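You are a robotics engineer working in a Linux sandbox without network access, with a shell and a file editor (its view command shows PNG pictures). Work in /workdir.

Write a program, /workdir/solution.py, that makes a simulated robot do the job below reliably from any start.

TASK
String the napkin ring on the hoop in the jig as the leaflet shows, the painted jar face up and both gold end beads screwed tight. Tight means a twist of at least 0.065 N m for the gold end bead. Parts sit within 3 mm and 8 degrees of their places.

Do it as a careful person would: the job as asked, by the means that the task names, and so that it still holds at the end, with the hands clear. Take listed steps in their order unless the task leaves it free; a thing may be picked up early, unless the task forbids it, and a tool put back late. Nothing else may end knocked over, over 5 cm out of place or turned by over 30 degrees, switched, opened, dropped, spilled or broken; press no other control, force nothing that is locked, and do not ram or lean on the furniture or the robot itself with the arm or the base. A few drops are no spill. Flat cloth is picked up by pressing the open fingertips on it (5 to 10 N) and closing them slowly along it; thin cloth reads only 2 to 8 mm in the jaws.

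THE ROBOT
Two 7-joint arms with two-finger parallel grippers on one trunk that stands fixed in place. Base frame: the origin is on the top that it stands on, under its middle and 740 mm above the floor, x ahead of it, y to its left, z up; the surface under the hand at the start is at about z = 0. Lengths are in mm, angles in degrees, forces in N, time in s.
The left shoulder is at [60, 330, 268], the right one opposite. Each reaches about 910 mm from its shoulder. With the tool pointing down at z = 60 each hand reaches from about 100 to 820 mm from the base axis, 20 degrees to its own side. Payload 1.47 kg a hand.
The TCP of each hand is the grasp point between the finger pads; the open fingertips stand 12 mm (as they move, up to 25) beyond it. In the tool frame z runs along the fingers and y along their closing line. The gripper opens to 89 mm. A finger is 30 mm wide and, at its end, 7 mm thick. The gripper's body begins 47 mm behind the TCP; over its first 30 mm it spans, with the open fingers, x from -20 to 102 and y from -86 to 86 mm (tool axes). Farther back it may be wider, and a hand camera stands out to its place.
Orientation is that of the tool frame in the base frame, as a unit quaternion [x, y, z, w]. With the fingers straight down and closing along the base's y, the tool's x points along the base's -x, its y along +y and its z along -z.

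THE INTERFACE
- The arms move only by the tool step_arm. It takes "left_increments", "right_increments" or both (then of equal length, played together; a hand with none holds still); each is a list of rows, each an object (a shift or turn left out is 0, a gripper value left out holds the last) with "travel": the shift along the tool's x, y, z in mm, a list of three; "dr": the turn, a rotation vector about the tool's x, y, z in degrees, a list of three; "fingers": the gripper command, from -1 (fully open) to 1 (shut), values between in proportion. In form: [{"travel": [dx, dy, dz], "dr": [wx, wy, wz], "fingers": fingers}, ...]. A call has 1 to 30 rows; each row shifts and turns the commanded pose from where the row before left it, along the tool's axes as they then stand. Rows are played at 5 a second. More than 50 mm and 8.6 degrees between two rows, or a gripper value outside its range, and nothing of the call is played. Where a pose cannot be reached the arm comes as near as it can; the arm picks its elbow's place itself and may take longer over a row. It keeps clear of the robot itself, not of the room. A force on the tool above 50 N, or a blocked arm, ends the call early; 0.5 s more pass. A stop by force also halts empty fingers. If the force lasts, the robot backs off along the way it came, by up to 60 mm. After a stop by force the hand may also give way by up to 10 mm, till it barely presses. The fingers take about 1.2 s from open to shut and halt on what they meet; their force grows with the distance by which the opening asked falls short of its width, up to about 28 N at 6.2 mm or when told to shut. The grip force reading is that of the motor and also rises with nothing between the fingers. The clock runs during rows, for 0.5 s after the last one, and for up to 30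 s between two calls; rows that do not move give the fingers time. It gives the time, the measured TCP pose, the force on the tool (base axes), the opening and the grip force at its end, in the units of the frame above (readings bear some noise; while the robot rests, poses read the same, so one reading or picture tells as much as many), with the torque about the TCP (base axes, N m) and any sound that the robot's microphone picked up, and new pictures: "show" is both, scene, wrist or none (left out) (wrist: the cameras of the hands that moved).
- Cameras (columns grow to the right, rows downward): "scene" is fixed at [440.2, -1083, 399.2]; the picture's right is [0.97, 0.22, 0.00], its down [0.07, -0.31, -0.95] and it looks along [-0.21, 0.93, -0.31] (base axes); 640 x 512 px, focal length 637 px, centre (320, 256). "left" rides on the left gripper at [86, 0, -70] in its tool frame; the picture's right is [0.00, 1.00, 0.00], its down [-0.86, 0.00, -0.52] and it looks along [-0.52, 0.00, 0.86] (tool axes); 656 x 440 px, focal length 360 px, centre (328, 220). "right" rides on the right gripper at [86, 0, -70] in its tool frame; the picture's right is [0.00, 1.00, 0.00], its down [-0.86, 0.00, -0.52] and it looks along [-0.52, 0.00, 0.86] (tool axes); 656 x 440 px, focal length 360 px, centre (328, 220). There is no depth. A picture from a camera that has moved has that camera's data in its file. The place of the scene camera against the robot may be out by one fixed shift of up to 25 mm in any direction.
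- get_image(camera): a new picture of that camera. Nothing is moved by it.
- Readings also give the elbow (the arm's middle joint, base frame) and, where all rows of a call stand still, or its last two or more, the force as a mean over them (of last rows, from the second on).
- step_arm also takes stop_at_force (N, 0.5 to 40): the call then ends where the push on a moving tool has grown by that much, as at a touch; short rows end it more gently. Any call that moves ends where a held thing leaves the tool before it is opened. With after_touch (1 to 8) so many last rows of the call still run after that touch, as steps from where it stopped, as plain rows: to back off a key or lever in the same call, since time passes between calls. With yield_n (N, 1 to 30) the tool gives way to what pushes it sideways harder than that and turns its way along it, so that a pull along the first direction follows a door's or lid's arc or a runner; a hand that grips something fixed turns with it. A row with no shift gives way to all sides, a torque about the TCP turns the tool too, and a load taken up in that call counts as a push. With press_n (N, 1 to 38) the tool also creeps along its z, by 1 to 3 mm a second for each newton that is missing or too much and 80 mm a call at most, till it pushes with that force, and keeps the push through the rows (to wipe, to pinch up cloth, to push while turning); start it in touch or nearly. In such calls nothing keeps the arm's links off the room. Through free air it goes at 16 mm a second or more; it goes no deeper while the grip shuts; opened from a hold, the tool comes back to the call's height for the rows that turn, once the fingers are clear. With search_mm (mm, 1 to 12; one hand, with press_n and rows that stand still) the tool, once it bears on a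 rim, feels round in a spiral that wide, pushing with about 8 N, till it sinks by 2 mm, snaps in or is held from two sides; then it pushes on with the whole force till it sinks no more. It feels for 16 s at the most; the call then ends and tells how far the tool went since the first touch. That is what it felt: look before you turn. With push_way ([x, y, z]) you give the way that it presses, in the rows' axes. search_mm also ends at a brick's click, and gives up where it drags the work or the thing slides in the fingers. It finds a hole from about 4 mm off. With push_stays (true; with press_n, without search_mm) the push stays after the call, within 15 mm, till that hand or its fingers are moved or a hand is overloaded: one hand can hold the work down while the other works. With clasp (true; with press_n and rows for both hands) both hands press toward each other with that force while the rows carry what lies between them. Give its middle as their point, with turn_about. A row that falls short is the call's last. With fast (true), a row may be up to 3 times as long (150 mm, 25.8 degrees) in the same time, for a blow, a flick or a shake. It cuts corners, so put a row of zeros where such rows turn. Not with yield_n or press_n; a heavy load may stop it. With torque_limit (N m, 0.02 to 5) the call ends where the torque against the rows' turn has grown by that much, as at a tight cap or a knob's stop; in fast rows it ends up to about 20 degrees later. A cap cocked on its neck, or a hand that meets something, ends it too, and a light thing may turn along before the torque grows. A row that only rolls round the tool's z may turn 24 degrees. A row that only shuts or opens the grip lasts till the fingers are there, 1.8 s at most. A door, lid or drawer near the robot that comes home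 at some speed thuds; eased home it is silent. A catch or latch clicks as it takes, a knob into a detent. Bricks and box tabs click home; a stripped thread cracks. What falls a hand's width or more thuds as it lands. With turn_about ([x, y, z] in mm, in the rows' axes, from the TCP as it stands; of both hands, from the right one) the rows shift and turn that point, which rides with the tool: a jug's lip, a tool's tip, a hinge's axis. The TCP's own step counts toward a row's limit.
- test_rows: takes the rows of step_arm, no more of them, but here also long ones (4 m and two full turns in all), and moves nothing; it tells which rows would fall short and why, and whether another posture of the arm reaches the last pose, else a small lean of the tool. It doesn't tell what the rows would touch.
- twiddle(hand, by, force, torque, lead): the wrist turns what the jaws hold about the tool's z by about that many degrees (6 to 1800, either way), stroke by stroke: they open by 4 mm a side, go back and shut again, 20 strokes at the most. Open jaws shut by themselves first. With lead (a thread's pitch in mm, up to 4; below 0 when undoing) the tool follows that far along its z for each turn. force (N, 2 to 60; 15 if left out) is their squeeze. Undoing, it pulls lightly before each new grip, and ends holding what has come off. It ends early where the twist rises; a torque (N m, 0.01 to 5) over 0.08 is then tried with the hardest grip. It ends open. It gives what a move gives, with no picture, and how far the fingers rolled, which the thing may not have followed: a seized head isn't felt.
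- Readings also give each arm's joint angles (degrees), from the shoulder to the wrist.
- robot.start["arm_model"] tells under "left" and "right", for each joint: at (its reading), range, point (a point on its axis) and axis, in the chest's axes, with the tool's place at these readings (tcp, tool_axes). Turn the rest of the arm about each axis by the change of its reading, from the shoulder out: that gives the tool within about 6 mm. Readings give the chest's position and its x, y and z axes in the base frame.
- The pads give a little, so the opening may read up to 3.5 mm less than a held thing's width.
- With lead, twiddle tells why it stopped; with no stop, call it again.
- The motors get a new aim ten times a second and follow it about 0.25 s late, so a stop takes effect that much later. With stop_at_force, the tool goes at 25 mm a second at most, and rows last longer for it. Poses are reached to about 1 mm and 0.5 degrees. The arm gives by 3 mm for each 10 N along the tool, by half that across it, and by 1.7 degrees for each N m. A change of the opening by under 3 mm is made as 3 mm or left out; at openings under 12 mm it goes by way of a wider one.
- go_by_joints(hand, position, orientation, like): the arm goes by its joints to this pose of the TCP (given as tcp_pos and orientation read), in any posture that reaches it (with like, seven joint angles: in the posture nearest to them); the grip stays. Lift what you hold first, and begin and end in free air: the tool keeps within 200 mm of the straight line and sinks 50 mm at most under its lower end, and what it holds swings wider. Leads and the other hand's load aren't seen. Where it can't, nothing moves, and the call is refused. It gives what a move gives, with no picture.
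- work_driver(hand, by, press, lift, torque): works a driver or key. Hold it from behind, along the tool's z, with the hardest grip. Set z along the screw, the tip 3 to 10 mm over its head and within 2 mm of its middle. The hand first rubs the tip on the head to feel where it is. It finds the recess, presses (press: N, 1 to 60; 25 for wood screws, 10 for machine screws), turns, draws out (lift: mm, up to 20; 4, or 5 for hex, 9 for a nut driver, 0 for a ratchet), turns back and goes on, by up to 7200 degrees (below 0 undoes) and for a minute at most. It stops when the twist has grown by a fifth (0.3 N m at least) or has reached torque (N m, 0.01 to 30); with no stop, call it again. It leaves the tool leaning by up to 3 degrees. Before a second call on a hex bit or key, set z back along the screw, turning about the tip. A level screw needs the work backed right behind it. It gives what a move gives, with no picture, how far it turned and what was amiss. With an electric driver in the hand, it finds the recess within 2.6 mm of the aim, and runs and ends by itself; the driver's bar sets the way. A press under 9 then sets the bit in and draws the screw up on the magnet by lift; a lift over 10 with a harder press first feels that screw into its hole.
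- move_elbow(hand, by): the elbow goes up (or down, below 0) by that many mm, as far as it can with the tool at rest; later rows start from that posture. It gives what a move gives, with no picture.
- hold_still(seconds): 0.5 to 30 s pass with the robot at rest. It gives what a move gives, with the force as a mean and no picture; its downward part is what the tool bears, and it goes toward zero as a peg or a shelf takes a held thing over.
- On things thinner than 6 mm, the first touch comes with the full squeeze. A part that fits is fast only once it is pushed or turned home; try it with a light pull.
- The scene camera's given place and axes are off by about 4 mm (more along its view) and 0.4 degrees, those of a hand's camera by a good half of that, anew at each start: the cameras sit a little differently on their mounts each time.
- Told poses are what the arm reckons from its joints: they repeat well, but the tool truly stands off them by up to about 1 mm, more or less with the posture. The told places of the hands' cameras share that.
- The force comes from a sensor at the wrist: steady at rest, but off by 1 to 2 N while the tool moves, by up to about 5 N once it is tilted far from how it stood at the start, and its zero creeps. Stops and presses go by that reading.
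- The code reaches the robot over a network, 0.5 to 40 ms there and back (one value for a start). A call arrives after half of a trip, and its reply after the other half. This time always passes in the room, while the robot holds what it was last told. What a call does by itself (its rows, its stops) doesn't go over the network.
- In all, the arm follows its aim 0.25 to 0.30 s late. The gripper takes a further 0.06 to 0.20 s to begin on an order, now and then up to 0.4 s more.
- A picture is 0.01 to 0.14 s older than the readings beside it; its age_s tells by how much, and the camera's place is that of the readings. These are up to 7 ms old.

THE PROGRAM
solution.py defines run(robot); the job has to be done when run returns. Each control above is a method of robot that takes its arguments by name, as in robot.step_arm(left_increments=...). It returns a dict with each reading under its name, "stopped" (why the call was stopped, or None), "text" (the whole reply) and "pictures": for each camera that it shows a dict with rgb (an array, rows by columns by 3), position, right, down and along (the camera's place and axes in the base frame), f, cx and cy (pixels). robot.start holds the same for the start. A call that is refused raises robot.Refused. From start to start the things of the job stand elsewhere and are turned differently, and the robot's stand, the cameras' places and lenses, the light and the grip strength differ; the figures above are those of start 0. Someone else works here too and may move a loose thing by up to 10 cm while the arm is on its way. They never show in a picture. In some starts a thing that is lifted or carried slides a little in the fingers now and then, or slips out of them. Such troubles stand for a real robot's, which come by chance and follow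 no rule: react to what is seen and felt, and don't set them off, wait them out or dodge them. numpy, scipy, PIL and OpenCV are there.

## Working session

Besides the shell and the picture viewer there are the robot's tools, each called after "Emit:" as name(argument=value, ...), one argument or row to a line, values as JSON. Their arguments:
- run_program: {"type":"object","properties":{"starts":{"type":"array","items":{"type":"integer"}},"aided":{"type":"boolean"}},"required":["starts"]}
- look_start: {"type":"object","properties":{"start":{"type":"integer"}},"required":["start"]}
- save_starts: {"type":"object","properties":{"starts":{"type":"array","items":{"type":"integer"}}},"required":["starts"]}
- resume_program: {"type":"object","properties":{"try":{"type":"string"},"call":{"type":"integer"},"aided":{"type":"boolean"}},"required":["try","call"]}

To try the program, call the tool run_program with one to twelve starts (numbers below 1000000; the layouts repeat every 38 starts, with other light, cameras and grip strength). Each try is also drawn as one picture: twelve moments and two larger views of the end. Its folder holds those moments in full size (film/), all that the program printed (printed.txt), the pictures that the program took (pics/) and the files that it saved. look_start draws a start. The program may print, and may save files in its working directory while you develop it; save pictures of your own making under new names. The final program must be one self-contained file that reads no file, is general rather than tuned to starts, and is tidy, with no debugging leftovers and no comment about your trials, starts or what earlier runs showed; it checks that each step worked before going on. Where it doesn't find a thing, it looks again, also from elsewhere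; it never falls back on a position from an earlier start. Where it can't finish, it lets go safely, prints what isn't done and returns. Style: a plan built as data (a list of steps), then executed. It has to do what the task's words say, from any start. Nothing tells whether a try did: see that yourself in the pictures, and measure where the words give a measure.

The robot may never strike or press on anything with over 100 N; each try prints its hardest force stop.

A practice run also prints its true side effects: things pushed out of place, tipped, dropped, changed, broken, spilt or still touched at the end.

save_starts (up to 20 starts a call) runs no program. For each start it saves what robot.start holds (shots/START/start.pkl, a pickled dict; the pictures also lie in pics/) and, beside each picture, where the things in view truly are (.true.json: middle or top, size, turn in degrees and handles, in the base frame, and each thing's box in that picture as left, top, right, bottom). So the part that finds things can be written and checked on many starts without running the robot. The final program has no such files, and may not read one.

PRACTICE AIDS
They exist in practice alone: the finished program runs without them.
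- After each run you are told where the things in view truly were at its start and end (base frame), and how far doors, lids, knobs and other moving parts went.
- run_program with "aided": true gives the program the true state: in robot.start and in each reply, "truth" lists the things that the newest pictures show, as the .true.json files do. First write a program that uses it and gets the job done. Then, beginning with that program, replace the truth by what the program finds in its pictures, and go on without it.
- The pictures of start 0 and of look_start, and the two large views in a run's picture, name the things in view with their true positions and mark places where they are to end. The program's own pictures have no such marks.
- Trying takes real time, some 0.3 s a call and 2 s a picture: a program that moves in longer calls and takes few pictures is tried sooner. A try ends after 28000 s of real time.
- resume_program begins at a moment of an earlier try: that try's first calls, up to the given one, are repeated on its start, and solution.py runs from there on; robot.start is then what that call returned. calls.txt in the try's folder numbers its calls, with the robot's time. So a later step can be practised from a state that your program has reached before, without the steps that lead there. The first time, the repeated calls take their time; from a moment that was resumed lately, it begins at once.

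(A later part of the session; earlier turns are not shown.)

```bash
cd /workdir && cat src/f_hands.py src/e_bench.py
```

```text
# ---------------------------------------------------------------- taking parts and putting them down

WIDTH = {"blue": 17.0, "white": 17.0, "gold": 13.3, "medallion": 57.6}  # the opening with the part held
AJAR = {"blue": 30.0, "white": 30.0, "gold": 25.0, "medallion": 74.0}  # the opening for passing round it
TIP_GAP = 1.8  # how far the fingertips stay above what a part stands on
HOVER = 58.0  # how far the TCP stays above the posts between them
STROKE = 120.0  # the turn of one stroke of screwing


@dataclass
class Hold:
    """A way to hold a part: with which arm and tool axes, and where in the tool frame the part then is.
    goal is the tool's axes at the hoop; with none, the part is to be set down again, with the tool at lean."""
    part: Part
    arm: Arm
    R: np.ndarray
    at: np.ndarray
    goal: np.ndarray = None
    lean: float = 0.0


def grips(kind):
    """Places for a bead between the pads, each with the leans that keep the fingers off the table."""
    tip, inset = tip_reach(WIDTH[kind]), 3.5 if kind == "gold" else 4.5
    return [(np.array([0, 0, tip + TIP_GAP - MIDDLE[kind]]), np.array([0.0])),
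            (np.array([inset - 15, 0, tip - inset]), np.array([-5.0, 8, 20, 35, 50, 60, 70])),
            (np.array([15 - inset, 0, tip - inset]), np.array([-25.0, -12, 0]))]


def approach(point, at, R):
    """Stops that lead the hand to where a point lies at a given place of the tool frame. The last stretch
    runs along the fingers, but straight down at a peg or where the fingers lie flat."""
    p = point - R @ at
    above = p + 18 * (UP if point[2] > 19 or R[2, 2] > -0.85 else -R[:, 2])
    return [above - 40 * R[:, 2], above, p]


def cheapest(options, effort):
    """Of options (cost, choice), the choice with the least sum of cost and effort; None if none can be done."""
    best, least = None, np.inf
    for cost, choice in sorted(options, key=lambda option: option[0]):
        if cost > least - 1:
            break
        total = cost + effort(choice)
        if total < least:
            best, least = choice, total
    return best


class Hands(Bench):
    """Takes parts up, and puts them down where they can be taken better."""

    def __init__(self, robot):
        super().__init__(robot)
        self.hold = None

    def post_stops(self, arm, R, kind, post):
        """Two places with room for the hand from which the camera sees a post past what is held."""
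        cloud, boxes = arm.obstacles(["hoop"]), hand_boxes(AJAR[kind])
        pairs = [self.tips[post] + HOVER * UP + np.outer(sides, R[:, 1]) for sides in ((-45, 45), (80, 18), (-80, -18))]
        return max(pairs, key=lambda pair: min(10, *(arm.hand_gap(p, R, boxes, cloud, 0)[0] for p in pair)))

    def post_effort(self, arm, R, kind, posts):
        stops = [stop for post in posts for stop in self.post_stops(arm, R, kind, post)]
        low = np.r_[self.tips[posts].mean(0)[:2], SEAT[kind] + 17]
        rolls = np.linspace(0, STROKE, 5) if kind == "gold" else [0]
        poses = [(stop, R) for stop in stops] + [(low, R @ turn("z", roll)) for roll in rolls]
        return arm.effort(poses, AJAR[kind], ["hoop"])

    def post_axes(self, kind, post):
        """For each arm that is fit to bring a bead to a post, the easiest tool axes for that."""
        axes = tool_axes(np.arange(0, 360, 20))
        efforts = np.array([[self.post_effort(arm, R, kind, [post]) for R in axes] for arm in self.arms])
        if np.isinf(efforts.min()):
            raise Trouble("no hand can get at the post")
        return {arm: axes[np.argmin(row)] for arm, row in zip(self.arms, efforts) if row.min() < efforts.min() + 3}

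    def hold_effort(self, hold):
        part = hold.part
        without = [part] + list(BOARDS) * bool(part.at[2] > 11)
        poses = [(stop, hold.R) for stop in approach(part.at, hold.at, hold.R)]
        return hold.arm.effort(poses, AJAR[part.kind], without)

    def bead_holds(self, bead, post):
        """Holds for a bead, with their costs: those that take it to a post first, then those that right it most."""
        goals, options = self.post_axes(bead.kind, post), []
        if bead.kind == "gold" and not self.mounted and norm(bead.at - self.jig.at) < 80:
            goals = {}  # the medallion would come to lie over it
        for arm, (at, leans) in itertools.product(self.arms, grips(bead.kind)):
            for lean, yaw in grid(leans, heading(bead.hole) + np.arange(0, 360, 15)):
                R = tool_axes(yaw, lean)
                tilts = tilt(bead.kind, tool_axes(yaw, leans) @ (bead.hole @ R))
                costs = np.where(tilts < 22, 10 + tilts / 6, 20 + tilts / 8)
                costs += (abs(lean) + abs(leans)) / 70 + (at[0] != 0)
                goal = goals.get(arm) if at[0] == 0 and tilts[0] < 1 else None
                options.append(((costs.min() if goal is None else 0) + 0.5 * arm.parked,
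                                Hold(bead, arm, R, at, goal, leans[np.argmin(costs)])))
        return options

    def medallion_holds(self, part):
        """Holds for the medallion, with their costs: those that take it to the hoop, then those that only lift it."""
        depth = min(10.0, part.at[2] - 8 * (part.at[2] > 9) - 0.8)
        at, options = np.array([0, 0, tip_reach(WIDTH["medallion"]) - depth]), []
        for arm, side, flip in itertools.product(self.arms, (0, 180), (0, 180)):
            goal = tool_axes(part.yaw + wrap(self.jig.yaw - part.yaw, 180) + side + flip)
            options.append((self.post_effort(arm, goal, "medallion", [0, 1]) + flip / 60,
                            Hold(part, arm, tool_axes(part.yaw + side), at, goal)))
        least = min(cost for cost, _ in options)
        return options + [(least + 7, Hold(part, hold.arm, hold.R, at)) for _, hold in options[::2]]

    def sight(self, part, view):
        """Measures a part's place anew with the hand that is to take it: the arms' reckonings differ a little."""
        if part.kind == "medallion":
            x, there = fit_medallion([view], np.r_[part.at, 0, 0, part.yaw], (8, 8, 1, 6, 6, 20))
            at, there = x[:3], there and abs(x[5] - part.yaw) < 5
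        else:
            at, clarity = spot_ball([view], part.kind, part.at, (8, 8, 0))
            at, there = fit_ball([view], part.kind, at, (1, 1, 0.1))[0], clarity > 0.75
        if not there or norm(at - part.at) > 6:
            self.room.stale = True
            raise Trouble(f"the {part.kind} part is no longer where it was")
        part.at = at

    def take(self, hold):
        """Looks at a part once more, grips it and lifts it."""
        part, arm, R = hold.part, hold.arm, hold.R
        arm.go(approach(part.at, hold.at, R)[0], R, AJAR[part.kind])
        self.sight(part, arm.look())
        out, above, down = approach(part.at, hold.at, R)
        try:
            arm.glide(out, above, pace=12, stop_at_force=8)
            if arm.feel(down, pace=1.5):
                if arm.aim[0][2] > down[2] + 2:
                    raise Trouble(f"the fingers touched something by the {part.kind} part")
                arm.glide(arm.aim[0] + UP)
            arm.fingers(0)
            if abs(arm.opening() - WIDTH[part.kind]) > 2.5:
                arm.fingers(AJAR[part.kind])
                raise Trouble(f"the fingers didn't close on the {part.kind} part")
            hold.at = (part.at - arm.pose()[0]) @ R * [1, 0, 1]
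            self.hold = hold
            half = np.array([43, 29, 5]) if part.kind == "medallion" else RADIUS[part.kind]
            arm.load = np.array([[hold.at - half, hold.at + half]])
            self.forget(part)
        except Trouble:
            arm.mishaps.append((out, R))
            part.hole = None
            raise
        finally:
            arm.shift(above, out, pace=8)
        self.check_hold()

    def check_hold(self):
        hold = self.hold
        if abs(hold.arm.opening() - WIDTH[hold.part.kind]) > 3.5:
            raise Trouble(f"the {hold.part.kind} part has slipped in the fingers")

    def let_go(self):
        hold, self.hold = self.hold, None
        hold.arm.load = hold.arm.load[:0]
        hold.arm.fingers(AJAR[hold.part.kind])

    def free_spots(self, arm):
        """Places on the table with room all round, within easy reach, and their costs."""
        cloud = np.vstack([self.room.cloud()] + [other.column() for other in self.arms])
        room = np.array([(norm(cloud[:, :2] - spot[:2]) - cloud[:, 3]).min() for spot in self.ground])
        worker = min(self.arms, key=lambda other: abs(norm((self.jig.at - other.kinematics.shoulder)[:2]) - 450))
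        costs = np.maximum(130 - room, 0) / 12 + norm(self.ground - self.jig.at) / 250
        for each in (arm, worker):
            costs += ((norm((self.ground - each.kinematics.shoulder)[:, :2]) - 430) / 170) ** 2
        best = np.argsort(np.where(room > 55, costs, np.inf))[:24:2]
        return zip(self.ground[best], costs[best])

    def put_down(self):
        """Sets what is held on a free spot of the table."""
        hold = self.hold
        part, arm, kind = hold.part, hold.arm, hold.part.kind
        rise = RADIUS.get(kind, 8) * UP

        def effort(choice):
            spot, R = choice
            return arm.effort([(stop, R) for stop in approach(spot + rise, hold.at, R)], AJAR[kind])

        choice = cheapest([(cost, (spot, tool_axes(yaw, hold.lean)))
                           for spot, cost in self.free_spots(arm) for yaw in range(0, 360, 30)], effort)
        if choice is None:
            raise Trouble("there is no free spot within reach")
        spot, R = choice
        out, above, down = approach(spot + rise, hold.at, R)
        arm.go(out, R)
        arm.glide(above, pace=10)
        arm.feel(down - 10 * UP, pace=0.8)
        self.let_go()
        self.note(Part(kind, spot + MIDDLE[kind] * UP, yaw=heading(R[:, 0])))
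        arm.glide(above, out, pace=8)

    def recover(self):
        """Frees the hands after a step has failed."""
        if self.hold:
            self.hold.arm.fingers(0)
            if self.hold.arm.opening() > 5:
                self.put_down()
            else:
                self.let_go()
                self.room.stale = True

    def loose(self, kind, known=()):
        """The likeliest loose part of a kind, inspected. Faint traces count only right after a survey."""
        fresh = self.room.stale
        if fresh:
            self.survey()
        for part in [part for part in self.parts if part.kind == kind and part not in known
                     and (fresh or part in self.room.things)]:
            if part in self.parts and (self.inspect_medallion(part) if kind == "medallion" else
                                       part.hole is not None or self.inspect(part)):
                if all(norm(part.at - other.at) > 11 for other in known):
                    return part
        self.room.stale = True
        raise Trouble(f"no {kind} part is to be seen")

    def set_out(self, kind, posts):
        """For each post, a hold that takes a part there. Parts that lie badly are first moved to a free spot."""
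        holds = []
        for post in posts:
            for _ in range(6):
                part = self.loose(kind, [hold.part for hold in holds])
                options = self.medallion_holds(part) if kind == "medallion" else self.bead_holds(part, post)
                hold = cheapest(options, self.hold_effort)
                if hold is None:
                    self.room.stale = True
                    raise Trouble(f"no hand can get at the {kind} part")
                if hold.goal is not None:
                    holds.append(hold)
                    break
                self.take(hold)
                self.put_down()
            else:
                raise Trouble(f"the {kind} part won't lie as it has to")
        return holds


# ---------------------------------------------------------------- the bench and what lies on it

# Where the left camera stands for the survey (x, y), with the tool's yaw and lean; the right one mirrors it.
SURVEY = [(400, 440, -150, 25), (560, 290, -170, 31), (720, 110, 170, 31),
          (470, 60, 180, 25), (320, 130, -160, 10), (250, 60, -170, 20)]


# Heights of a part's middle (of the medallion's top) over what it stands on, and in its place on the hoop.
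MIDDLE = {"blue": 8.0, "white": 8.0, "gold": 5.4, "medallion": THICKNESS}
SEAT = {"blue": 45.8, "white": 62.3, "medallion": 74.8, "gold": 82.1}
PEG = 22.0


@dataclass(eq=False)
class Part:
    """A loose part. hole is the way that a bead's hole opens, once it has been inspected."""
    kind: str
    at: np.ndarray
    hole: np.ndarray = None
    yaw: float = 0.0

    def balls(self):
        if self.kind != "medallion":
            return balls(self.at, RADIUS[self.kind] + 2 * (self.hole is None))
        points = np.vstack([ring(24) * 25, ring(12) * 15, [[0, 0, 0]], grid([-38, -32, 32, 38], [-3, 3], [0])])
        return balls(Frame(self.at, self.yaw).place(points - 2.5 * UP), 4)


def tilt(kind, hole):
    """How far a bead is from standing as it has to on a post."""
    off = angle(hole, -UP)
    return off if kind == "gold" else np.minimum(off, 180 - off)


def shown_from(way):
    """How well each of WAYS on a ball shows to a camera that stands this way from it."""
    return np.clip((WAYS @ way - 0.35) / 0.25, 0, 1)


class Bench:
    """Both arms, and what is known of the things before them."""

    def __init__(self, robot):
        self.robot, self.room = robot, Room()
        self.arms = [Arm(robot, side, self.room) for side in ("left", "right")]
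        self.arms[0].other, self.arms[1].other = self.arms[::-1]
        self.jig = self.tips = self.ground = None
        self.parts, self.surveys, self.mounted = [], 0, False

    def get_ready(self):
        """Takes both hands above all that stands on the table, each to its rest."""
        self.room.level = 285
        for arm in self.arms:
            if arm.aim[0][2] < 330:
                arm.shift(np.r_[arm.aim[0][:2], 330], pace=30)
        for arm in self.arms:
            arm.park()

    def overview(self):
        """Pictures of the whole table from above, each time from somewhat different places."""
        offset, views = turn("z", 140 * self.surveys)[:, 0] * 45 * (self.surveys > 0), []
        self.surveys += 1
        for arm in sorted(self.arms, key=lambda arm: arm.parked):
            shots = []
            for x, y, yaw, lean in SURVEY:
                R = tool_axes(arm.sign * yaw, lean)
                with suppress(Trouble):
                    arm.go(np.array([x, arm.sign * y, 435.0]) + offset - R @ CAMERA_AT, R, OPEN)
                    shots.append((arm.picture(), *arm.pose(), arm.opening()))
            if not arm.mount.known and not (shots and arm.mount.calibrate([shot[0] for shot in shots])):
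                raise Trouble(f"the {arm.side} camera doesn't show its fingers")
            views += [arm.mount.view(*shot) for shot in shots]
        if len(views) < len(SURVEY):
            raise Trouble("the table can't be looked at")
        for arm in self.arms:
            hide(views, np.vstack([ring(12) * 70 + arm.kinematics.shoulder * [1, 1, z] for z in (0, 1.2)]))
        hide(views, np.vstack([ring(12) * 55, ring(12) * 55 + 40 * UP]))  # the mast's foot
        hide(views, grid([-110, 85], [-30, 30], [75, 105]))  # its bracket
        return views

    def hoop(self, covered):
        """The posts with their beads, and with the medallion where they are covered, as an obstacle."""
        top = Part("medallion", self.jig.at + SEAT["medallion"] * UP, yaw=self.jig.yaw)
        return np.vstack([rod(tip - 40 * UP, tip, 9) for tip in self.tips] + [top.balls()] * covered)

    def survey(self):
        """Finds the leaflet, the jig, the boards and the loose parts."""
        views = self.overview()
        things = self.find_fixtures(views)
        found = self.find_parts(views, things)
        self.parts = [part for part, _ in found]
        self.room.things = {**things, **{part: part.balls() for part, likely in found if likely}}
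        self.room.level, self.room.stale = 20, False

    def find_fixtures(self, views):
        """The leaflet, the jig and the hoop as obstacles; they are then blanked in the views."""
        stand, score = find_stand(views)
        if score < 0.9:
            raise Trouble("the leaflet isn't in sight")
        if self.jig is None:
            jig, score = find_jig(Chart(views, 3.0))
            if score < 0.7:
                raise Trouble("the jig isn't in sight")
            self.jig, self.tips = jig, jig.place(POSTS)
        stand.yaw += 180 * (stand.local(self.jig.at)[1] > 0)
        hide(views, stand.place(STAND * [1.04, 1.08, 1.04]))
        hide(views, self.jig.place(grid([-50, 50], [-19, 19], [0, 31])))
        for tip in self.tips:
            hide(views, tip + grid([-10, 10], [-10, 10], [-50, 8]))
        if self.mounted:
            hide(views, self.jig.at + SEAT["medallion"] * UP + ring(16) * 33)
        along, up = grid(np.linspace(-210, 210, 30), np.linspace(0, 1, 21)).T
        faces = [np.column_stack([along, y + up * (38.5 - y), up * 265]) for y in (-90, 90)]
        return {"trunk": trunk(), "leaflet": balls(stand.place(np.vstack(faces)), 14),
                "jig": np.vstack([balls(self.jig.place(block((-49, -18, 0), (49, 18, 30), 5)), 6),
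                                  balls(self.jig.place(grid([-66, -58, 58, 66], [-8, 0, 8], [0])), 5)]),
                "hoop": self.hoop(self.mounted)}

    def find_parts(self, views, things):
        """The loose parts, each with whether it is more than a faint trace. Their boards are added to things."""
        fine = Chart(views, 2.0)
        depth, self.ground = find_table(fine)
        taken, found = fine.inside(self.jig, 73, 18) | (depth == 0) | (norm(fine.points) < 58), []
        for arm in self.arms:  # its column, and the socket behind that
            foot = Frame(arm.kinematics.shoulder * [1, 1, 0], 0)
            taken |= (norm(fine.points - foot.at) < 70) | (norm(fine.points - foot.place([-75, 0, 0])) < 40)
        medallion, score = find_medallion(Chart(views, 3.0))
        if score > 1.0 and not self.mounted:
            found.append((Part("medallion", medallion.at, yaw=medallion.yaw), True))
            hide(views, medallion.place(np.vstack([ring(16) * 30, grid([-43, 43], [-7, 7], [0])])))
            taken |= fine.inside(medallion, 44, 8) | fine.inside(medallion, 24, 24)
        for name, (board, score) in find_boards(Chart(views, 3.0)).items():
            (x, y), pegs = BOARDS[name]
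            if found and name == "medallion board" and norm(medallion.at - board.at) < 45:
                board.yaw += 90 * np.round((medallion.yaw - board.yaw) / 90)
            if score > 0.45:
                board = fit_board(views, board, x, y)
                pegs = board.place(pegs)
                things[name] = balls(board.place(block((-x, -y, 0), (x, y, 8), 4)), 4.3)
                things[name + " pegs"] = np.vstack([balls(pegs + 10 * UP, 5), balls(pegs + 19 * UP, 4)])
        for kind in RADIUS:
            found += [(Part(kind, at), score > (0.25 if rank < 2 else 0.5))
                      for rank, (at, score) in enumerate(find_beads(fine, kind, taken))]
        return found

    def forget(self, part):
        self.parts = [other for other in self.parts if other is not part]
        self.room.things.pop(part, None)

    def note(self, part):
        """Keeps a part's new place, in the stead of whatever was thought to lie there."""
        for other in self.parts:
            if other is part or norm(other.at - part.at) < 11:
                self.forget(other)
        self.parts.insert(0, part)
        self.room.things[part] = part.balls()

    def look_at(self, point, gain, own):
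        """A close view of a point, from the open side that gain rates highest; None where no side gains."""
        options = []
        for azimuth, rise, distance in grid(np.arange(0, 360, 20), (22, 35, 50, 65, 85), (140, 190, 250)):
            way = turn("z", azimuth) @ turn("y", -rise)[:, 0]
            R = tool_axes(azimuth + 180, rise + CAMERA_TILT - 90)
            worth = gain(way) * np.sqrt(140 / distance)
            for arm in self.arms:
                change = angle(R[:, 1], arm.aim[1][:, 1]) / 1800 + 0.3 * arm.parked
                span = norm((point - arm.kinematics.shoulder)[:2])
                options.append((worth * (1 - change - abs(span - 420) / 1000), arm, point + distance * way, R))
        cloud, boxes = self.room.cloud([own]), hand_boxes(OPEN)
        for worth, arm, eye, R in sorted(options, key=lambda option: -option[0]):
            if worth <= 0:
                break
            p = eye - R @ CAMERA_AT
            if in_sight(cloud, eye, point, 5) and min(arm.hand_gap(p, R, boxes, arm.obstacles(), self.room.level)) > 14:
                posture, strain = arm.posture(p, R)
                if strain < 4.5 and not arm.mishaps_near(p, R):
                    with suppress(Trouble):
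                        arm.travel(posture, OPEN)
                        return arm.look()
        return None

    def views_round(self, point, own, most, lowest=-0.6):
        """Yields a growing list of close views of a point, each from the side that adds most to those before."""
        unseen, views = (WAYS[:, 2] > lowest) * 1.0, []
        for _ in range(most):
            view = self.look_at(point, lambda way: unseen @ shown_from(way), own)
            if view is None:
                return
            unseen *= 1 - 0.85 * shown_from(-view.way_to(point))
            views.append(view)
            yield views

    def inspect(self, bead):
        """Looks at a bead from several sides for its place and its hole; tells whether it is there."""
        kind, at, surfaces = bead.kind, None, []
        for views in self.views_round(bead.at, bead, 8 if kind == "gold" else 5):
            if at is None:
                spot, _ = spot_ball(views, kind, np.r_[bead.at[:2], 15], (15, 15, 11))
                spot, clarity = spot_ball(views, kind, spot, (6, 6, 4))
                if clarity < 0.6 or len(views) > 4:
                    break
                if clarity < 1 or len(views) < 2 or not RADIUS[kind] - 3 < spot[2] < 32:
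                    continue
                at = spot
            at = fit_ball(views, kind, at, (1, 1, 1))[0]
            surfaces += [surface(view, kind, at) for view in views[len(surfaces):]]
            hole, clarity = (-UP, 1) if kind != "gold" and abs(at[2] - PEG) < 2.5 else find_hole(surfaces, kind)
            if clarity >= 1 and len(views) > 1 + (kind == "gold"):
                break
        if at is None:
            self.forget(bead)
            return False
        upright = tilt(kind, hole) < 30 or kind == "gold" and clarity < 1
        levels = np.r_[np.array([0, 8]) + (MIDDLE[kind] if upright else RADIUS[kind] - 0.6), PEG]
        level = levels[np.argmin(np.abs(levels - at[2]))]
        if abs(level - at[2]) < 2.5:
            at = fit_ball(views, kind, np.r_[at[:2], level], (1, 1, 0.02))[0]
        bead.at, bead.hole = at, -UP if upright else hole
        self.note(bead)
        return True

    def inspect_medallion(self, medallion):
        """Looks at the medallion from two sides for its place and its turn; tells whether it is there."""
        views = [[], *self.views_round(medallion.at, medallion, 2, lowest=0.3)][-1]
        there = False
        if len(views) == 2:
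            frame, _ = find_medallion(Chart(views, 1.5, medallion.at[:2] + [[-66], [66]]))
            x, there = fit_medallion(views, np.r_[frame.at[:2], 16, 0, 0, frame.yaw], (8, 8, 16, 12, 12, 100))
        if not there:
            self.forget(medallion)
            return False
        medallion.at, medallion.yaw = x[:3], x[5]
        self.note(medallion)
        return True
```

```bash
cd /workdir && cat src/d_arm.py
```

```text
# ---------------------------------------------------------------- moving an arm

LEG = np.array([30, 30, 40, 30, 45, 45, 70])  # the most that each joint turns in one move
SWEEP = np.array([11, 11, 6, 9, 4, 5, 2])  # about how far a degree of each joint moves the arm
REST = np.array([-110, 8, 60, 62, 0, 110, 0.0])  # a posture that leaves the other arm most room
TUCKED = np.array([0, -30, 0, 125, 0, 85, 0])  # a posture with the hand high and drawn in
CARE = [(20, 0.15), (8, 0.03)]  # margins for a route, and how fast they are to be gained from a tight end


def find_route(start, goal, spare, somewhere):
    """Postures from start to goal with spare(q) > 0 all along the straight moves between them, or None.
    Two trees of ways grow from the ends, toward each other and toward postures drawn by somewhere()."""
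    def advance(a, b):
        """The share of the way from a to b that is free."""
        length, done, step = np.abs(b - a) @ SWEEP, 0, 8
        while done < length:
            room = spare(a + (b - a) * min((done + step) / length, 1))
            if room < 0:
                return done / length
            done, step = done + step, 8 + min(room, 25)
        return 1

    def grow(tree, target):
        way = min(tree, key=lambda way: np.abs(way[-1] - target) @ SWEEP)
        share = advance(way[-1], target)
        if share > 0:
            tree.append(way + [target if share == 1 else way[-1] + 0.75 * share * (target - way[-1])])
        return share

    def tauten(route):
        """Leaves out the corners that aren't needed, and draws the others toward the straight line."""
        for share in (0.5, 0.5, 0.25, 0.25):
            taut = route[:1]
            for corner, after in zip(route[1:], route[2:]):
                if advance(taut[-1], after) < 1:
                    drawn = corner + share * ((taut[-1] + after) / 2 - corner)
                    taut.append(drawn if advance(taut[-1], drawn) == 1 and advance(drawn, after) == 1 else corner)
            route = taut + route[-1:]
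        return route

    trees = [[start]], [[goal]]
    for turns in range(160):
        first, second = trees[turns % 2], trees[1 - turns % 2]
        if (turns == 0 or grow(first, somewhere()) > 0) and grow(second, first[-1][-1]) == 1:
            return tauten(trees[0][-1] + trees[1][-1][-2::-1])
    return None


class Arm:
    """One arm: free moves by its joints round the obstacles, short moves in straight lines."""

    def __init__(self, robot, side, room):
        self.robot, self.side, self.room = robot, side, room
        self.sign = 1 if side == "left" else -1
        self.kinematics = Kinematics(robot.start, side)
        self.reply = robot.start
        self.aim = self.pose()
        self.load = np.zeros((0, 2, 3))
        self.mount = Mount()
        self.other, self.ready, self.parked = None, False, False
        self.barred, self.mishaps, self.chance = [], [], np.random.default_rng(0)

    def read(self, name):
        return np.array(self.reply[f"{self.side}_{name}"], float)

    def pose(self):
        return self.read("tcp_pos"), Rotation.from_quat(self.read("orientation")).as_matrix()

    def joints(self):
        return self.read("joint angles")

    def opening(self):
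        return float(self.read("gripper_width"))

    def boxes(self, opening=None):
        return np.vstack([hand_boxes(self.opening() if opening is None else opening), self.load])

    def column(self):
        """The stand under the shoulder, with the margin that the robot keeps from it."""
        foot = self.kinematics.shoulder * [1, 1, 0]
        return np.vstack([balls(foot + [[16, 0, 52], [16, 0, 72]], 70), rod(foot + 120 * UP, foot + 200 * UP, 72),
                          balls(foot + 10 * UP, 66)])

    def body(self, q):
        """The whole arm in a posture, as an obstacle to the other one."""
        p, R = self.kinematics.forward(q)
        hand = balls(p + np.array([[0, 0, -30], [40, 0, -90]]) @ R.T, 90)
        return np.vstack([self.column(), self.kinematics.links(q) + [0, 0, 0, 8], hand])

    def obstacles(self, without=()):
        """What the arm must keep clear of, with the other one at its rest."""
        return np.vstack([self.room.cloud(without), self.other.body(REST if self.other.ready else self.other.joints())])

    def hand_gap(self, p, R, boxes, cloud, level):
        return hand_gap(np.vstack([cloud, self.column()]), p, R, boxes, level)

    def is_barred(self, q):
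        """Whether a posture is close to one that the robot has refused."""
        return any(np.abs(q - barred).max() < min(12, 0.7 * np.abs(self.joints() - barred).max() + 0.1)
                   for barred in self.barred)

    def link_gap(self, q, cloud, boxes):
        """The least distance of the links from obstacles and the table, and of wrist and hand from the shoulder."""
        links = self.kinematics.links(q)
        root, *_, fork, wrist = np.split(links, np.cumsum([len(link) for link in LINKS[:-1]]))
        return min(ball_gap(links, cloud), (links[:, 2] - links[:, 3]).min(), ball_gap(fork[2:], root),
                   ball_gap(wrist, root) - 40, hand_gap(root, *self.kinematics.forward(q), boxes)[0])

    def posture(self, p, R, like=None, opening=OPEN):
        """The easiest posture for a pose that keeps the links clear, and its strain."""
        options = self.kinematics.inverse(p, R)
        strain = self.kinematics.strain(options)
        cost = strain if like is None else strain + (norm(options - like) / 40) ** 2
        cloud, boxes = self.obstacles(), hand_boxes(opening)
        for i in np.argsort(cost)[:40]:
            if strain[i] < 13 and not self.is_barred(options[i]) and self.link_gap(options[i], cloud, boxes) > 8:
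                return options[i], strain[i]
        return None, np.inf

    def effort(self, poses, opening, without=()):
        """How awkward and how tight it is to take the hand through these poses; infinite where it can't be done."""
        cloud, boxes = self.obstacles(without), hand_boxes(opening)
        gap, height = np.min([self.hand_gap(p, R, boxes, cloud, 0) for p, R in poses], 0)
        if gap < -1 or height < 0:
            return np.inf
        last, worst = None, 0
        for p, R in poses:
            q, strain = self.posture(p, R, last, opening)
            if q is None or last is not None and np.abs(q - last)[[1, 3, 4, 5, 6]].max() > 50:
                return np.inf
            last, worst = q, max(worst, strain)
        span = norm((poses[0][0] - self.kinematics.shoulder)[:2])
        tightness = 12 / max(gap, 1.5) + 10 * max(1.5 - gap, 0)
        return worst + tightness + ((span - 400) / 300) ** 2 + 5 * self.mishaps_near(*poses[0])

    def mishaps_near(self, p, R):
        return sum(norm(p - at) < 60 and angle(R[:, 0], axes[:, 0]) < 25 for at, axes in self.mishaps)

    def gap(self, q, cloud, boxes):
        p, R = self.kinematics.forward(q)
        return min(*self.hand_gap(p, R, boxes, cloud, self.room.level), self.link_gap(q, cloud, boxes) + 6)

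    def route(self, goal):
        """Postures from here to the goal, between which straight moves of the joints are clear."""
        start, cloud, boxes = self.joints(), self.obstacles(), self.boxes()
        ends = [(self.kinematics.forward(q)[0], self.gap(q, cloud, boxes) - 1.5) for q in (start, goal)]
        if ends[1][1] < -0.5:
            raise Trouble("there is no room for the hand")

        def spare(q, margin, slope):
            p = self.kinematics.forward(q)[0]
            needed = min(margin, *(gap + slope * norm(p - end) for end, gap in ends))
            return -1 if self.is_barred(q) else self.gap(q, cloud, boxes) - needed

        def somewhere():
            between = start + self.chance.choice([0, 1, self.chance.random()]) * (goal - start)
            drawn = between + self.chance.random() * (TUCKED - between) * [0, 1, 1, 1, 1, 1, 0]
            return np.clip(drawn + self.chance.normal(0, 0.5 * LEG), *(self.kinematics.range + [6, -6]).T)

        for margin, slope in CARE:
            route = find_route(start, goal, functools.partial(spare, margin=margin, slope=slope), somewhere)
            if route:
                return route
        raise Trouble("there is no clear way for the arm")

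    def take_posture(self, q):
        """Moves the joints straight to a posture; tells whether the tool got there."""
        p, R = self.kinematics.forward(q)
        self.parked = False
        self.reply = self.robot.go_by_joints(hand=self.side, position=p.tolist(), like=q.tolist(),
                                             orientation=Rotation.from_matrix(R).as_quat().tolist())
        arrived = not self.reply["stopped"] and norm(self.pose()[0] - p) < 4
        self.aim = (p, R) if arrived else self.pose()
        return arrived

    def check_blocked(self, before):
        """Where a link has met something, goes back to the posture before, and shuns that place from then on."""
        if "blocked" in str(self.reply["stopped"]):
            self.room.stale = True
            self.aim = self.pose()
            self.barred.append(self.joints())
            self.mishaps.append(self.aim)
            with suppress(self.robot.Refused):
                self.take_posture(before)
            raise Trouble("the arm has met something")

    def leg(self, q):
        """One short move of the joints. A posture that the robot refuses or shuns isn't tried again."""
        before = self.joints()
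        try:
            arrived = self.take_posture(q)
        except self.robot.Refused:
            self.barred.append(q)
            return False
        self.check_blocked(before)
        if not arrived:
            self.room.stale = True
            raise Trouble(f"the arm was held up ({self.reply['stopped']})")
        astray = norm(self.kinematics.links(self.joints()) - self.kinematics.links(q))[len(LINKS[0]):].max() > 45
        if astray:
            self.barred.append(q)
        return not astray

    def spread(self, opening):
        """Sets the opening of the empty hand, first drawing it back to where the fingers have room for that."""
        boxes = np.vstack([hand_boxes(width) for width in np.linspace(opening, self.opening(), 5)])
        cloud, here = self.obstacles(), self.joints()
        if abs(opening - self.opening()) > 2 and self.gap(here, cloud, boxes) < 5:
            p, R = self.aim
            drawn = (self.posture(p + way, R, here)[0] for way in (-70 * R[:, 2], 80 * UP, 160 * UP))
            self.travel(next((q for q in drawn if q is not None and self.gap(q, cloud, boxes) > 5), REST))
        self.fingers(opening)

    def travel(self, goal, opening=None):
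        """Goes to a posture through free air, in legs so short that the robot keeps to the route."""
        if goal is not REST:
            self.other.park()
        if opening:
            self.spread(opening)
        for _ in range(6):
            try:
                path = self.route(goal)
            except Trouble:
                self.mishaps.append(self.kinematics.forward(goal))
                raise
            if all(self.leg(q) for a, b in zip(path, path[1:])
                   for q in np.linspace(a, b, int(np.max(np.abs(b - a) / LEG)) + 2)[1:]):
                return
        self.mishaps.append(self.kinematics.forward(goal))
        raise Trouble("the robot refuses the way")

    def go(self, p, R, opening=None):
        q, _ = self.posture(p, R, opening=opening or self.opening())
        if q is None:
            raise Trouble("the pose is out of reach")
        self.travel(q, opening)

    def park(self):
        if not self.parked:
            self.travel(REST)
            self.ready = self.parked = True

    def rows(self, stops, pace):
        """Rows that shift the aim through the given points, by at most pace mm a row."""
        (p, R), rows = self.aim, []
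        for stop in stops:
            count = int(np.ceil(norm(stop - p) / pace)) or 1
            rows += [{"travel": ((stop - p) @ R / count).tolist()} for _ in range(count)]
            p = stop
        return rows

    def step(self, rows, **options):
        """Plays rows; tells whether they were stopped."""
        self.parked, before = False, self.joints()
        for first in range(0, len(rows), 30):
            self.reply = self.robot.step_arm(**{f"{self.side}_increments": rows[first:first + 30]}, **options)
            self.check_blocked(before)
            if self.reply["stopped"]:
                return True
        return False

    def shift(self, *stops, pace=20.0, **options):
        """Moves in straight lines without turning; tells whether a touch ended the move."""
        start, R = self.aim
        touched = self.step(self.rows(stops, pace), **options)
        end, here = stops[-1], self.pose()[0]
        if touched or norm(here - end) > 4:
            way = unit(end - start)
            on_line = start + way * ((here - start) @ way)
            end = on_line if norm(on_line - here) < 2.5 else here
        self.aim = (end, R)
        return touched

    def glide(self, *stops, **options):
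        """Moves in straight lines that have to be free."""
        if self.shift(*stops, **options) or norm(self.aim[0] - stops[-1]) > 4:
            raise Trouble(f"the hand was held up ({self.reply['stopped']})")

    def feel(self, stop, pace=1.0):
        """Creeps toward a point; tells whether it touched something on the way."""
        return self.shift(stop, pace=pace, stop_at_force=3)

    def swing(self, goal, pace=6.0, about=(0, 0, 0), **options):
        """Turns the hand to other axes, about a point of the tool frame; tells whether that was stopped."""
        p, R = self.aim
        twist = Rotation.from_matrix(R.T @ goal).as_rotvec(degrees=True)
        count = int(np.ceil(norm(twist) / pace - 1e-6)) or 1
        stopped = self.step([{"dr": (twist / count).tolist()}] * count, turn_about=list(about), **options)
        if stopped:
            done = Rotation.from_matrix(R.T @ self.pose()[1]).as_rotvec() @ unit(twist)
            goal = R @ Rotation.from_rotvec(done * unit(twist)).as_matrix()
        self.aim = (p + (R - goal) @ about, goal)
        return stopped

    def fingers(self, opening):
        """Sets the opening; zero squeezes what is between the pads."""
        if opening == 0 or abs(opening - self.opening()) > 2:
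            self.step([{"fingers": float(np.clip(1 - 2 * opening / OPEN, -1, 1))}, {}])

    def weight(self):
        """The downward pull on the hand at rest, from the sensor's own zero."""
        self.reply = self.robot.hold_still(seconds=0.6)
        return -self.read("wrist_force")[2]

    def picture(self):
        return self.robot.get_image(camera=self.side)["pictures"][self.side]

    def look(self):
        return self.mount.view(self.picture(), *self.pose(), self.opening())
```

```bash
cd /workdir && cat src/g_job.py src/a_head.py; cat ld2.py
```

```text
# ---------------------------------------------------------------- the job

TIGHT = 0.1  # N m
SLIDE = {"blue": 6.0, "white": 6.0, "gold": 3.3}  # how far a bead may slide along the fingers and still be threaded
NUDGES = np.vstack([[0, 0, 0], 1.3 * ring(4)[[0, 2, 1, 3]]])


class Job(Hands):
    """The steps of the job, and their checks."""

    def __init__(self, robot):
        super().__init__(robot)
        self.tried = None  # the arm and the tool axes of the last try at the hoop, till that is seen to have worked

    def views_of_post(self, arm, R, kind, post):
        first, second = self.post_stops(arm, R, kind, post)
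        opening = None if self.hold else AJAR[kind]
        if norm(arm.aim[0] - first) > 150 or angle(arm.aim[1][:, 0], R[:, 0]) > 1 or arm.aim[0][2] < first[2] - 1:
            arm.go(first, R, opening)
        elif opening:
            arm.fingers(opening)
        views = []
        for stop in (first, second):
            arm.glide(stop, pace=30)
            views.append(arm.look())
        return views

    def find_eyelets(self, views, reach):
        """Where the views show the medallion's eyelets; None unless it lies in line with the posts, jar face up."""
        guess = np.r_[self.tips.mean(0)[:2], SEAT["medallion"], 0, 0, heading(self.tips[1] - self.tips[0])]
        x, there = fit_medallion(views, guess, reach)
        at, axes = placed(x)
        return at + EYELETS @ axes.T if there and abs(x[5] - guess[5]) < 5 else None

    def find_post(self, arm, R, kind, post):
        """Measures where a post's tip stands, with the hand that is to bring a part to it."""
        views = self.views_of_post(arm, R, kind, post)
        if kind == "gold":
            # The tip hardly shows in its eyelet, which has play round it: within that play, its last place counts too.
            eyelets = self.find_eyelets(views, (8, 8, 0, 3, 1, 10))
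            if eyelets is None:
                raise Trouble("the medallion doesn't show in its place")
            self.tips[post, :2] = (eyelets + np.clip((self.tips - eyelets) / 2, -0.6, 0.6))[post, :2]
        else:
            tip, score = spot_post(views, self.tips[post], 72 if kind == "medallion" else 64)
            if score < 0.2:
                raise Trouble("the post doesn't show")
            self.tips[post] = tip
        return self.tips[post].copy()

    def lower(self, point, at):
        """Lowers what is held down the post, or both posts, at a point. Where it stops high, a light pull tells
        whether it has caught on all the same, for then the hoop's weight shows; if not, it is tried beside."""
        arm, kind = self.hold.arm, self.hold.part.kind
        R = arm.aim[1]
        self.tried = arm, R
        for nudge in NUDGES:
            on_tip = point + MIDDLE[kind] * UP - R @ (at + nudge)
            seat = np.r_[on_tip[:2], SEAT[kind] - R[2] @ at]
            arm.glide(on_tip + 10 * UP, on_tip + 5 * UP, pace=10)
            alone = arm.weight()
            touched = arm.feel(seat - 6 * UP, pace=0.8)
            self.check_hold()
            if touched and arm.pose()[0][2] - seat[2] < min((on_tip[2] - seat[2]) / 2, 7):
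                return
            arm.glide(arm.aim[0] + 4 * UP, pace=2)
            if arm.weight() > alone + 0.35:
                arm.shift(seat - 6 * UP, pace=0.8, stop_at_force=5)
                return
            arm.glide(on_tip + 10 * UP, pace=4)
        raise Trouble(f"the {kind} part doesn't go down the post")

    def leave(self, arm):
        arm.glide(np.r_[arm.aim[0][:2], self.tips[0][2] + HOVER], pace=10)

    def thread(self, kind, post):
        """Brings a bead down a post; a gold one also gets its first twist."""
        hold, = self.set_out(kind, [post])
        arm, R = hold.arm, hold.goal
        self.take(hold)
        tip = self.find_post(arm, R, kind, post)
        arm.glide(tip + HOVER * UP, pace=30)
        self.check_hold()
        view = arm.look().within(*arm.pose())
        at = fit_ball([view], kind, spot_ball([view], kind, hold.at, (0, 0, 9))[0], (0.2, 0.2, 1))[0]
        if norm(at - hold.at) > SLIDE[kind]:
            raise Trouble(f"the {kind} bead has slid too far in the fingers")
        self.lower(tip, at)
        if kind == "gold":
            arm.swing(R @ turn("z", STROKE), pace=6, about=at * [1, 1, 0], torque_limit=TIGHT)
        self.let_go()
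        self.leave(arm)

    def threaded(self, kind, post):
        """Whether a bead shows in its seat."""
        seat = np.r_[self.tips[post][:2], SEAT[kind]]
        return spot_ball(self.views_of_post(*self.tried, kind, post), kind, seat, (3, 3, 3))[1] > 0.9

    def mount(self):
        """Brings the medallion down both posts, turned no more than it has to be."""
        hold, = self.set_out("medallion", [0])
        arm, R = hold.arm, hold.goal
        self.take(hold)
        tips = np.array([self.find_post(arm, R, "medallion", post) for post in (0, 1)])
        if abs(norm(tips[1] - tips[0]) - 70) > 1.5:
            raise Trouble("the posts don't show at their distance")
        arm.glide(tips.mean(0) + HOVER * UP, pace=30)
        self.check_hold()
        p, R = arm.pose()
        x, there = fit_medallion([arm.look()], np.r_[p + R @ hold.at, 0, 0, heading(R[:, 0])], (1, 1, 9, 7, 25, 50))
        if not there or abs(x[4]) > 12 or abs(x[5] - heading(R[:, 0])) > 20:
            raise Trouble("the medallion has slid in the fingers")
        at, axes = placed(x * [1, 1, 1, 0, 1, 1])
        arm.swing(turn("z", x[5] + wrap(heading(tips[1] - tips[0]) - x[5], 180)) @ axes.T @ R)
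        self.lower(tips.mean(0), (at - p) @ R)
        self.room.things["hoop"] = self.hoop(True)
        self.let_go()
        self.leave(arm)

    def on_hoop(self):
        """Whether the medallion shows in its seat, face up."""
        views = [[], *self.views_round(self.jig.at + SEAT["medallion"] * UP, "hoop", 2, lowest=0.6)][-1]
        if not views:
            raise Trouble("the hoop can't be looked at")
        eyelets = self.find_eyelets(views, (8, 8, 12, 8, 5, 20))
        seated = eyelets is not None and bool(abs(eyelets[:, 2].mean() - SEAT["medallion"]) < 4)
        self.mounted |= seated
        return seated

    @contextmanager
    def at_cap(self, post):
        """Lowers open fingers round the place of a post's gold bead, and afterwards opens and lifts them."""
        arm, R = min(self.post_axes("gold", post).items(), key=lambda choice: choice[0].parked)
        views = self.views_of_post(arm, R, "gold", post)
        seat = np.r_[self.tips[post][:2], SEAT["gold"]]
        at = fit_ball(views, "gold", spot_ball(views, "gold", seat, (2, 2, 1))[0], (1, 1, 0.3))[0]
        down = np.r_[(at + seat)[:2] / 2, SEAT["medallion"] + TIP_GAP + tip_reach(WIDTH["gold"])]
        arm.glide(down + 35 * UP, down + 15 * UP)
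        try:
            if arm.feel(down):
                if arm.aim[0][2] > down[2] + 2:
                    raise Trouble("the fingers touched the hoop")
                arm.glide(arm.aim[0] + 1.5 * UP)
            yield arm
        finally:
            arm.fingers(AJAR["gold"])
            self.leave(arm)

    def capped(self, kind, post):
        """Whether the fingers feel a gold bead on a post."""
        with self.at_cap(post) as arm:
            arm.fingers(WIDTH[kind] - 6)
            return abs(arm.opening() - WIDTH[kind]) < 2.5

    def tighten(self, post):
        """Screws a gold bead down stroke by stroke, till the twist stops two strokes running."""
        with self.at_cap(post) as arm:
            R, was_stopped = arm.aim[1], False
            for _ in range(16):
                arm.fingers(0)
                if abs(arm.opening() - WIDTH["gold"]) > 2.5:
                    raise Trouble("the fingers didn't close on the gold bead")
                stopped = arm.swing(R @ turn("z", STROKE), pace=4, torque_limit=TIGHT)
                if stopped and was_stopped and angle(arm.aim[1][:, 0], R[:, 0]) < 25:
                    return
                was_stopped = stopped
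                arm.fingers(AJAR["gold"])
                arm.swing(R, pace=20)
        raise Trouble("the gold bead doesn't get tight")

    def stand_back(self):
        """Sees that the ring still stands in the jig, and takes both hands to their rests."""
        if not self.on_hoop():
            raise Trouble("the ring doesn't show in the jig")
        self.park()

    def park(self):
        for arm in self.arms:
            with suppress(Trouble):
                arm.park()

    def give_up(self):
        """Sets down what is still held, right where the hand is, and draws the hands back."""
        if self.hold:
            arm = self.hold.arm
            high = arm.aim[0]
            with suppress(Trouble):
                arm.feel(high * [1, 1, 0], pace=1.5)
            self.let_go()
            with suppress(Trouble):
                arm.shift(high)
        self.park()


@dataclass
class Step:
    """What to do, and how to see that it is done; without a check, an action that ends well has checked itself."""
    text: str
    action: callable
    check: callable = None
    arguments: tuple = ()


PLAN = [Step("raise the hands", Job.get_ready),
        Step("find the parts", Job.survey),
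        Step("set the gold end beads out clear of the hoop", Job.set_out, None, ("gold", [0, 1])),
        Step("thread a blue bead on the first post", Job.thread, Job.threaded, ("blue", 0)),
        Step("thread a blue bead on the second post", Job.thread, Job.threaded, ("blue", 1)),
        Step("thread a white bead on the first post", Job.thread, Job.threaded, ("white", 0)),
        Step("thread a white bead on the second post", Job.thread, Job.threaded, ("white", 1)),
        Step("lay the medallion over both posts", Job.mount, Job.on_hoop),
        Step("set a gold end bead on the first post", Job.thread, Job.capped, ("gold", 0)),
        Step("screw the first gold end bead tight", Job.tighten, None, (0,)),
        Step("set a gold end bead on the second post", Job.thread, Job.capped, ("gold", 1)),
        Step("screw the second gold end bead tight", Job.tighten, None, (1,)),
        Step("look the ring over and draw the hands clear", Job.stand_back)]
TRIES = 12


def carry_out(job, step):
    """Tries a step till it is seen to be done; tells whether it is."""
    for _ in range(TRIES):
        try:
            job.recover()
            if job.tried and step.check(job, *step.arguments):
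                job.tried = None
                return True
            step.action(job, *step.arguments)
            if step.check is None:
                return True
        except (Trouble, job.robot.Refused, ValueError, IndexError) as trouble:  # the last two: a fit with no data
            print(f"{step.text}: {trouble}")
    return False


def run(robot):
    job = Job(robot)
    left = list(itertools.dropwhile(lambda step: carry_out(job, step), PLAN))
    if left:
        job.give_up()
        print("Not done: " + "; ".join(step.text for step in left) + ".")
    else:
        print("The napkin ring is strung and both end beads are tight.")
"""Strings the napkin ring on the hoop in its jig: on each post a blue bead, a white bead,
then the jar medallion over both, then a gold end bead screwed tight on each.

Lengths are in mm, angles in degrees, forces in N, all in the robot's base frame.
"""
import copy
import functools
import itertools
from contextlib import contextmanager, suppress
from dataclasses import dataclass

import cv2
import numpy as np
from scipy import ndimage
from scipy.spatial.transform import Rotation
import pickle,glob,os,sys,warnings
exec(''.join(open('/workdir/src/'+f).read() for f in ('a_head.py','b_geom.py','c1_view.py','c2_find.py','c3_close.py','d_arm.py','e_bench.py','f_hands.py','g_job.py')))
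import dv
np.set_printoptions(suppress=True,linewidth=200,precision=2)
def entries(run): return pickle.load(open(f'/workdir/runs/{run}/log.pkl','rb'))
def mkview(e):
    m=Mount(); m.at,m.axes,m.table=e['mount']; pic=dict(e['pic']); pic['rgb']=cv2.imdecode(pic['rgb'],1)
    v=m.view(pic,*e['pose'],e['opening']); v.e=e; v.raw=pic['rgb']; return v
def groups(run,pred=lambda tag:tag!='survey'):
    G={}
    for e in entries(run):
        if pred(e['tag']): G.setdefault(e['tag'],[]).append(e)
    return G
def face(v,c,half=13,n=130):
    a=(np.arange(n)-(n-1)/2)/n*2*half
    P=c+grid(a,a)[:,::-1].reshape(n,n,2)@v.facing(c)
    return np.uint8(np.clip(np.nan_to_num(cv2.remap(np.float32(v.raw),np.float32(v.project(P)-0.5),None,cv2.INTER_CUBIC)),0,255))
def true_hole(t): return -UP if not t['tilt'] else None
class Fake:
    def __init__(s,st): s.start=st
def offline(run,first=0):
    E=entries(run); j=Job(Fake(pickle.load(open('/workdir/shots/0/start.pkl','rb'))))
    for arm in j.arms:
        arm.ready=arm.parked=True; arm.reply=dict(arm.reply); put(arm,REST)
    n=first
    while n<len(E) and E[n]['tag'].startswith('survey'): n+=1
    j.overview=lambda:[mkview(e) for e in E[first:n]]; j.survey()
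    return j,E
def put(arm,q,w=88.8):
    p,R=arm.kinematics.forward(q); arm.aim=(p,R)
    arm.reply.update({f'{arm.side}_joint angles':q,f'{arm.side}_gripper_width':w,f'{arm.side}_tcp_pos':p,f'{arm.side}_orientation':Rotation.from_matrix(R).as_quat()})
def ax(R): return None if R is None else f"y{heading(np.cross(R[:,1],UP)):.0f}/l{np.degrees(np.arctan2(R[2,0],-R[2,2])):.0f}"
```

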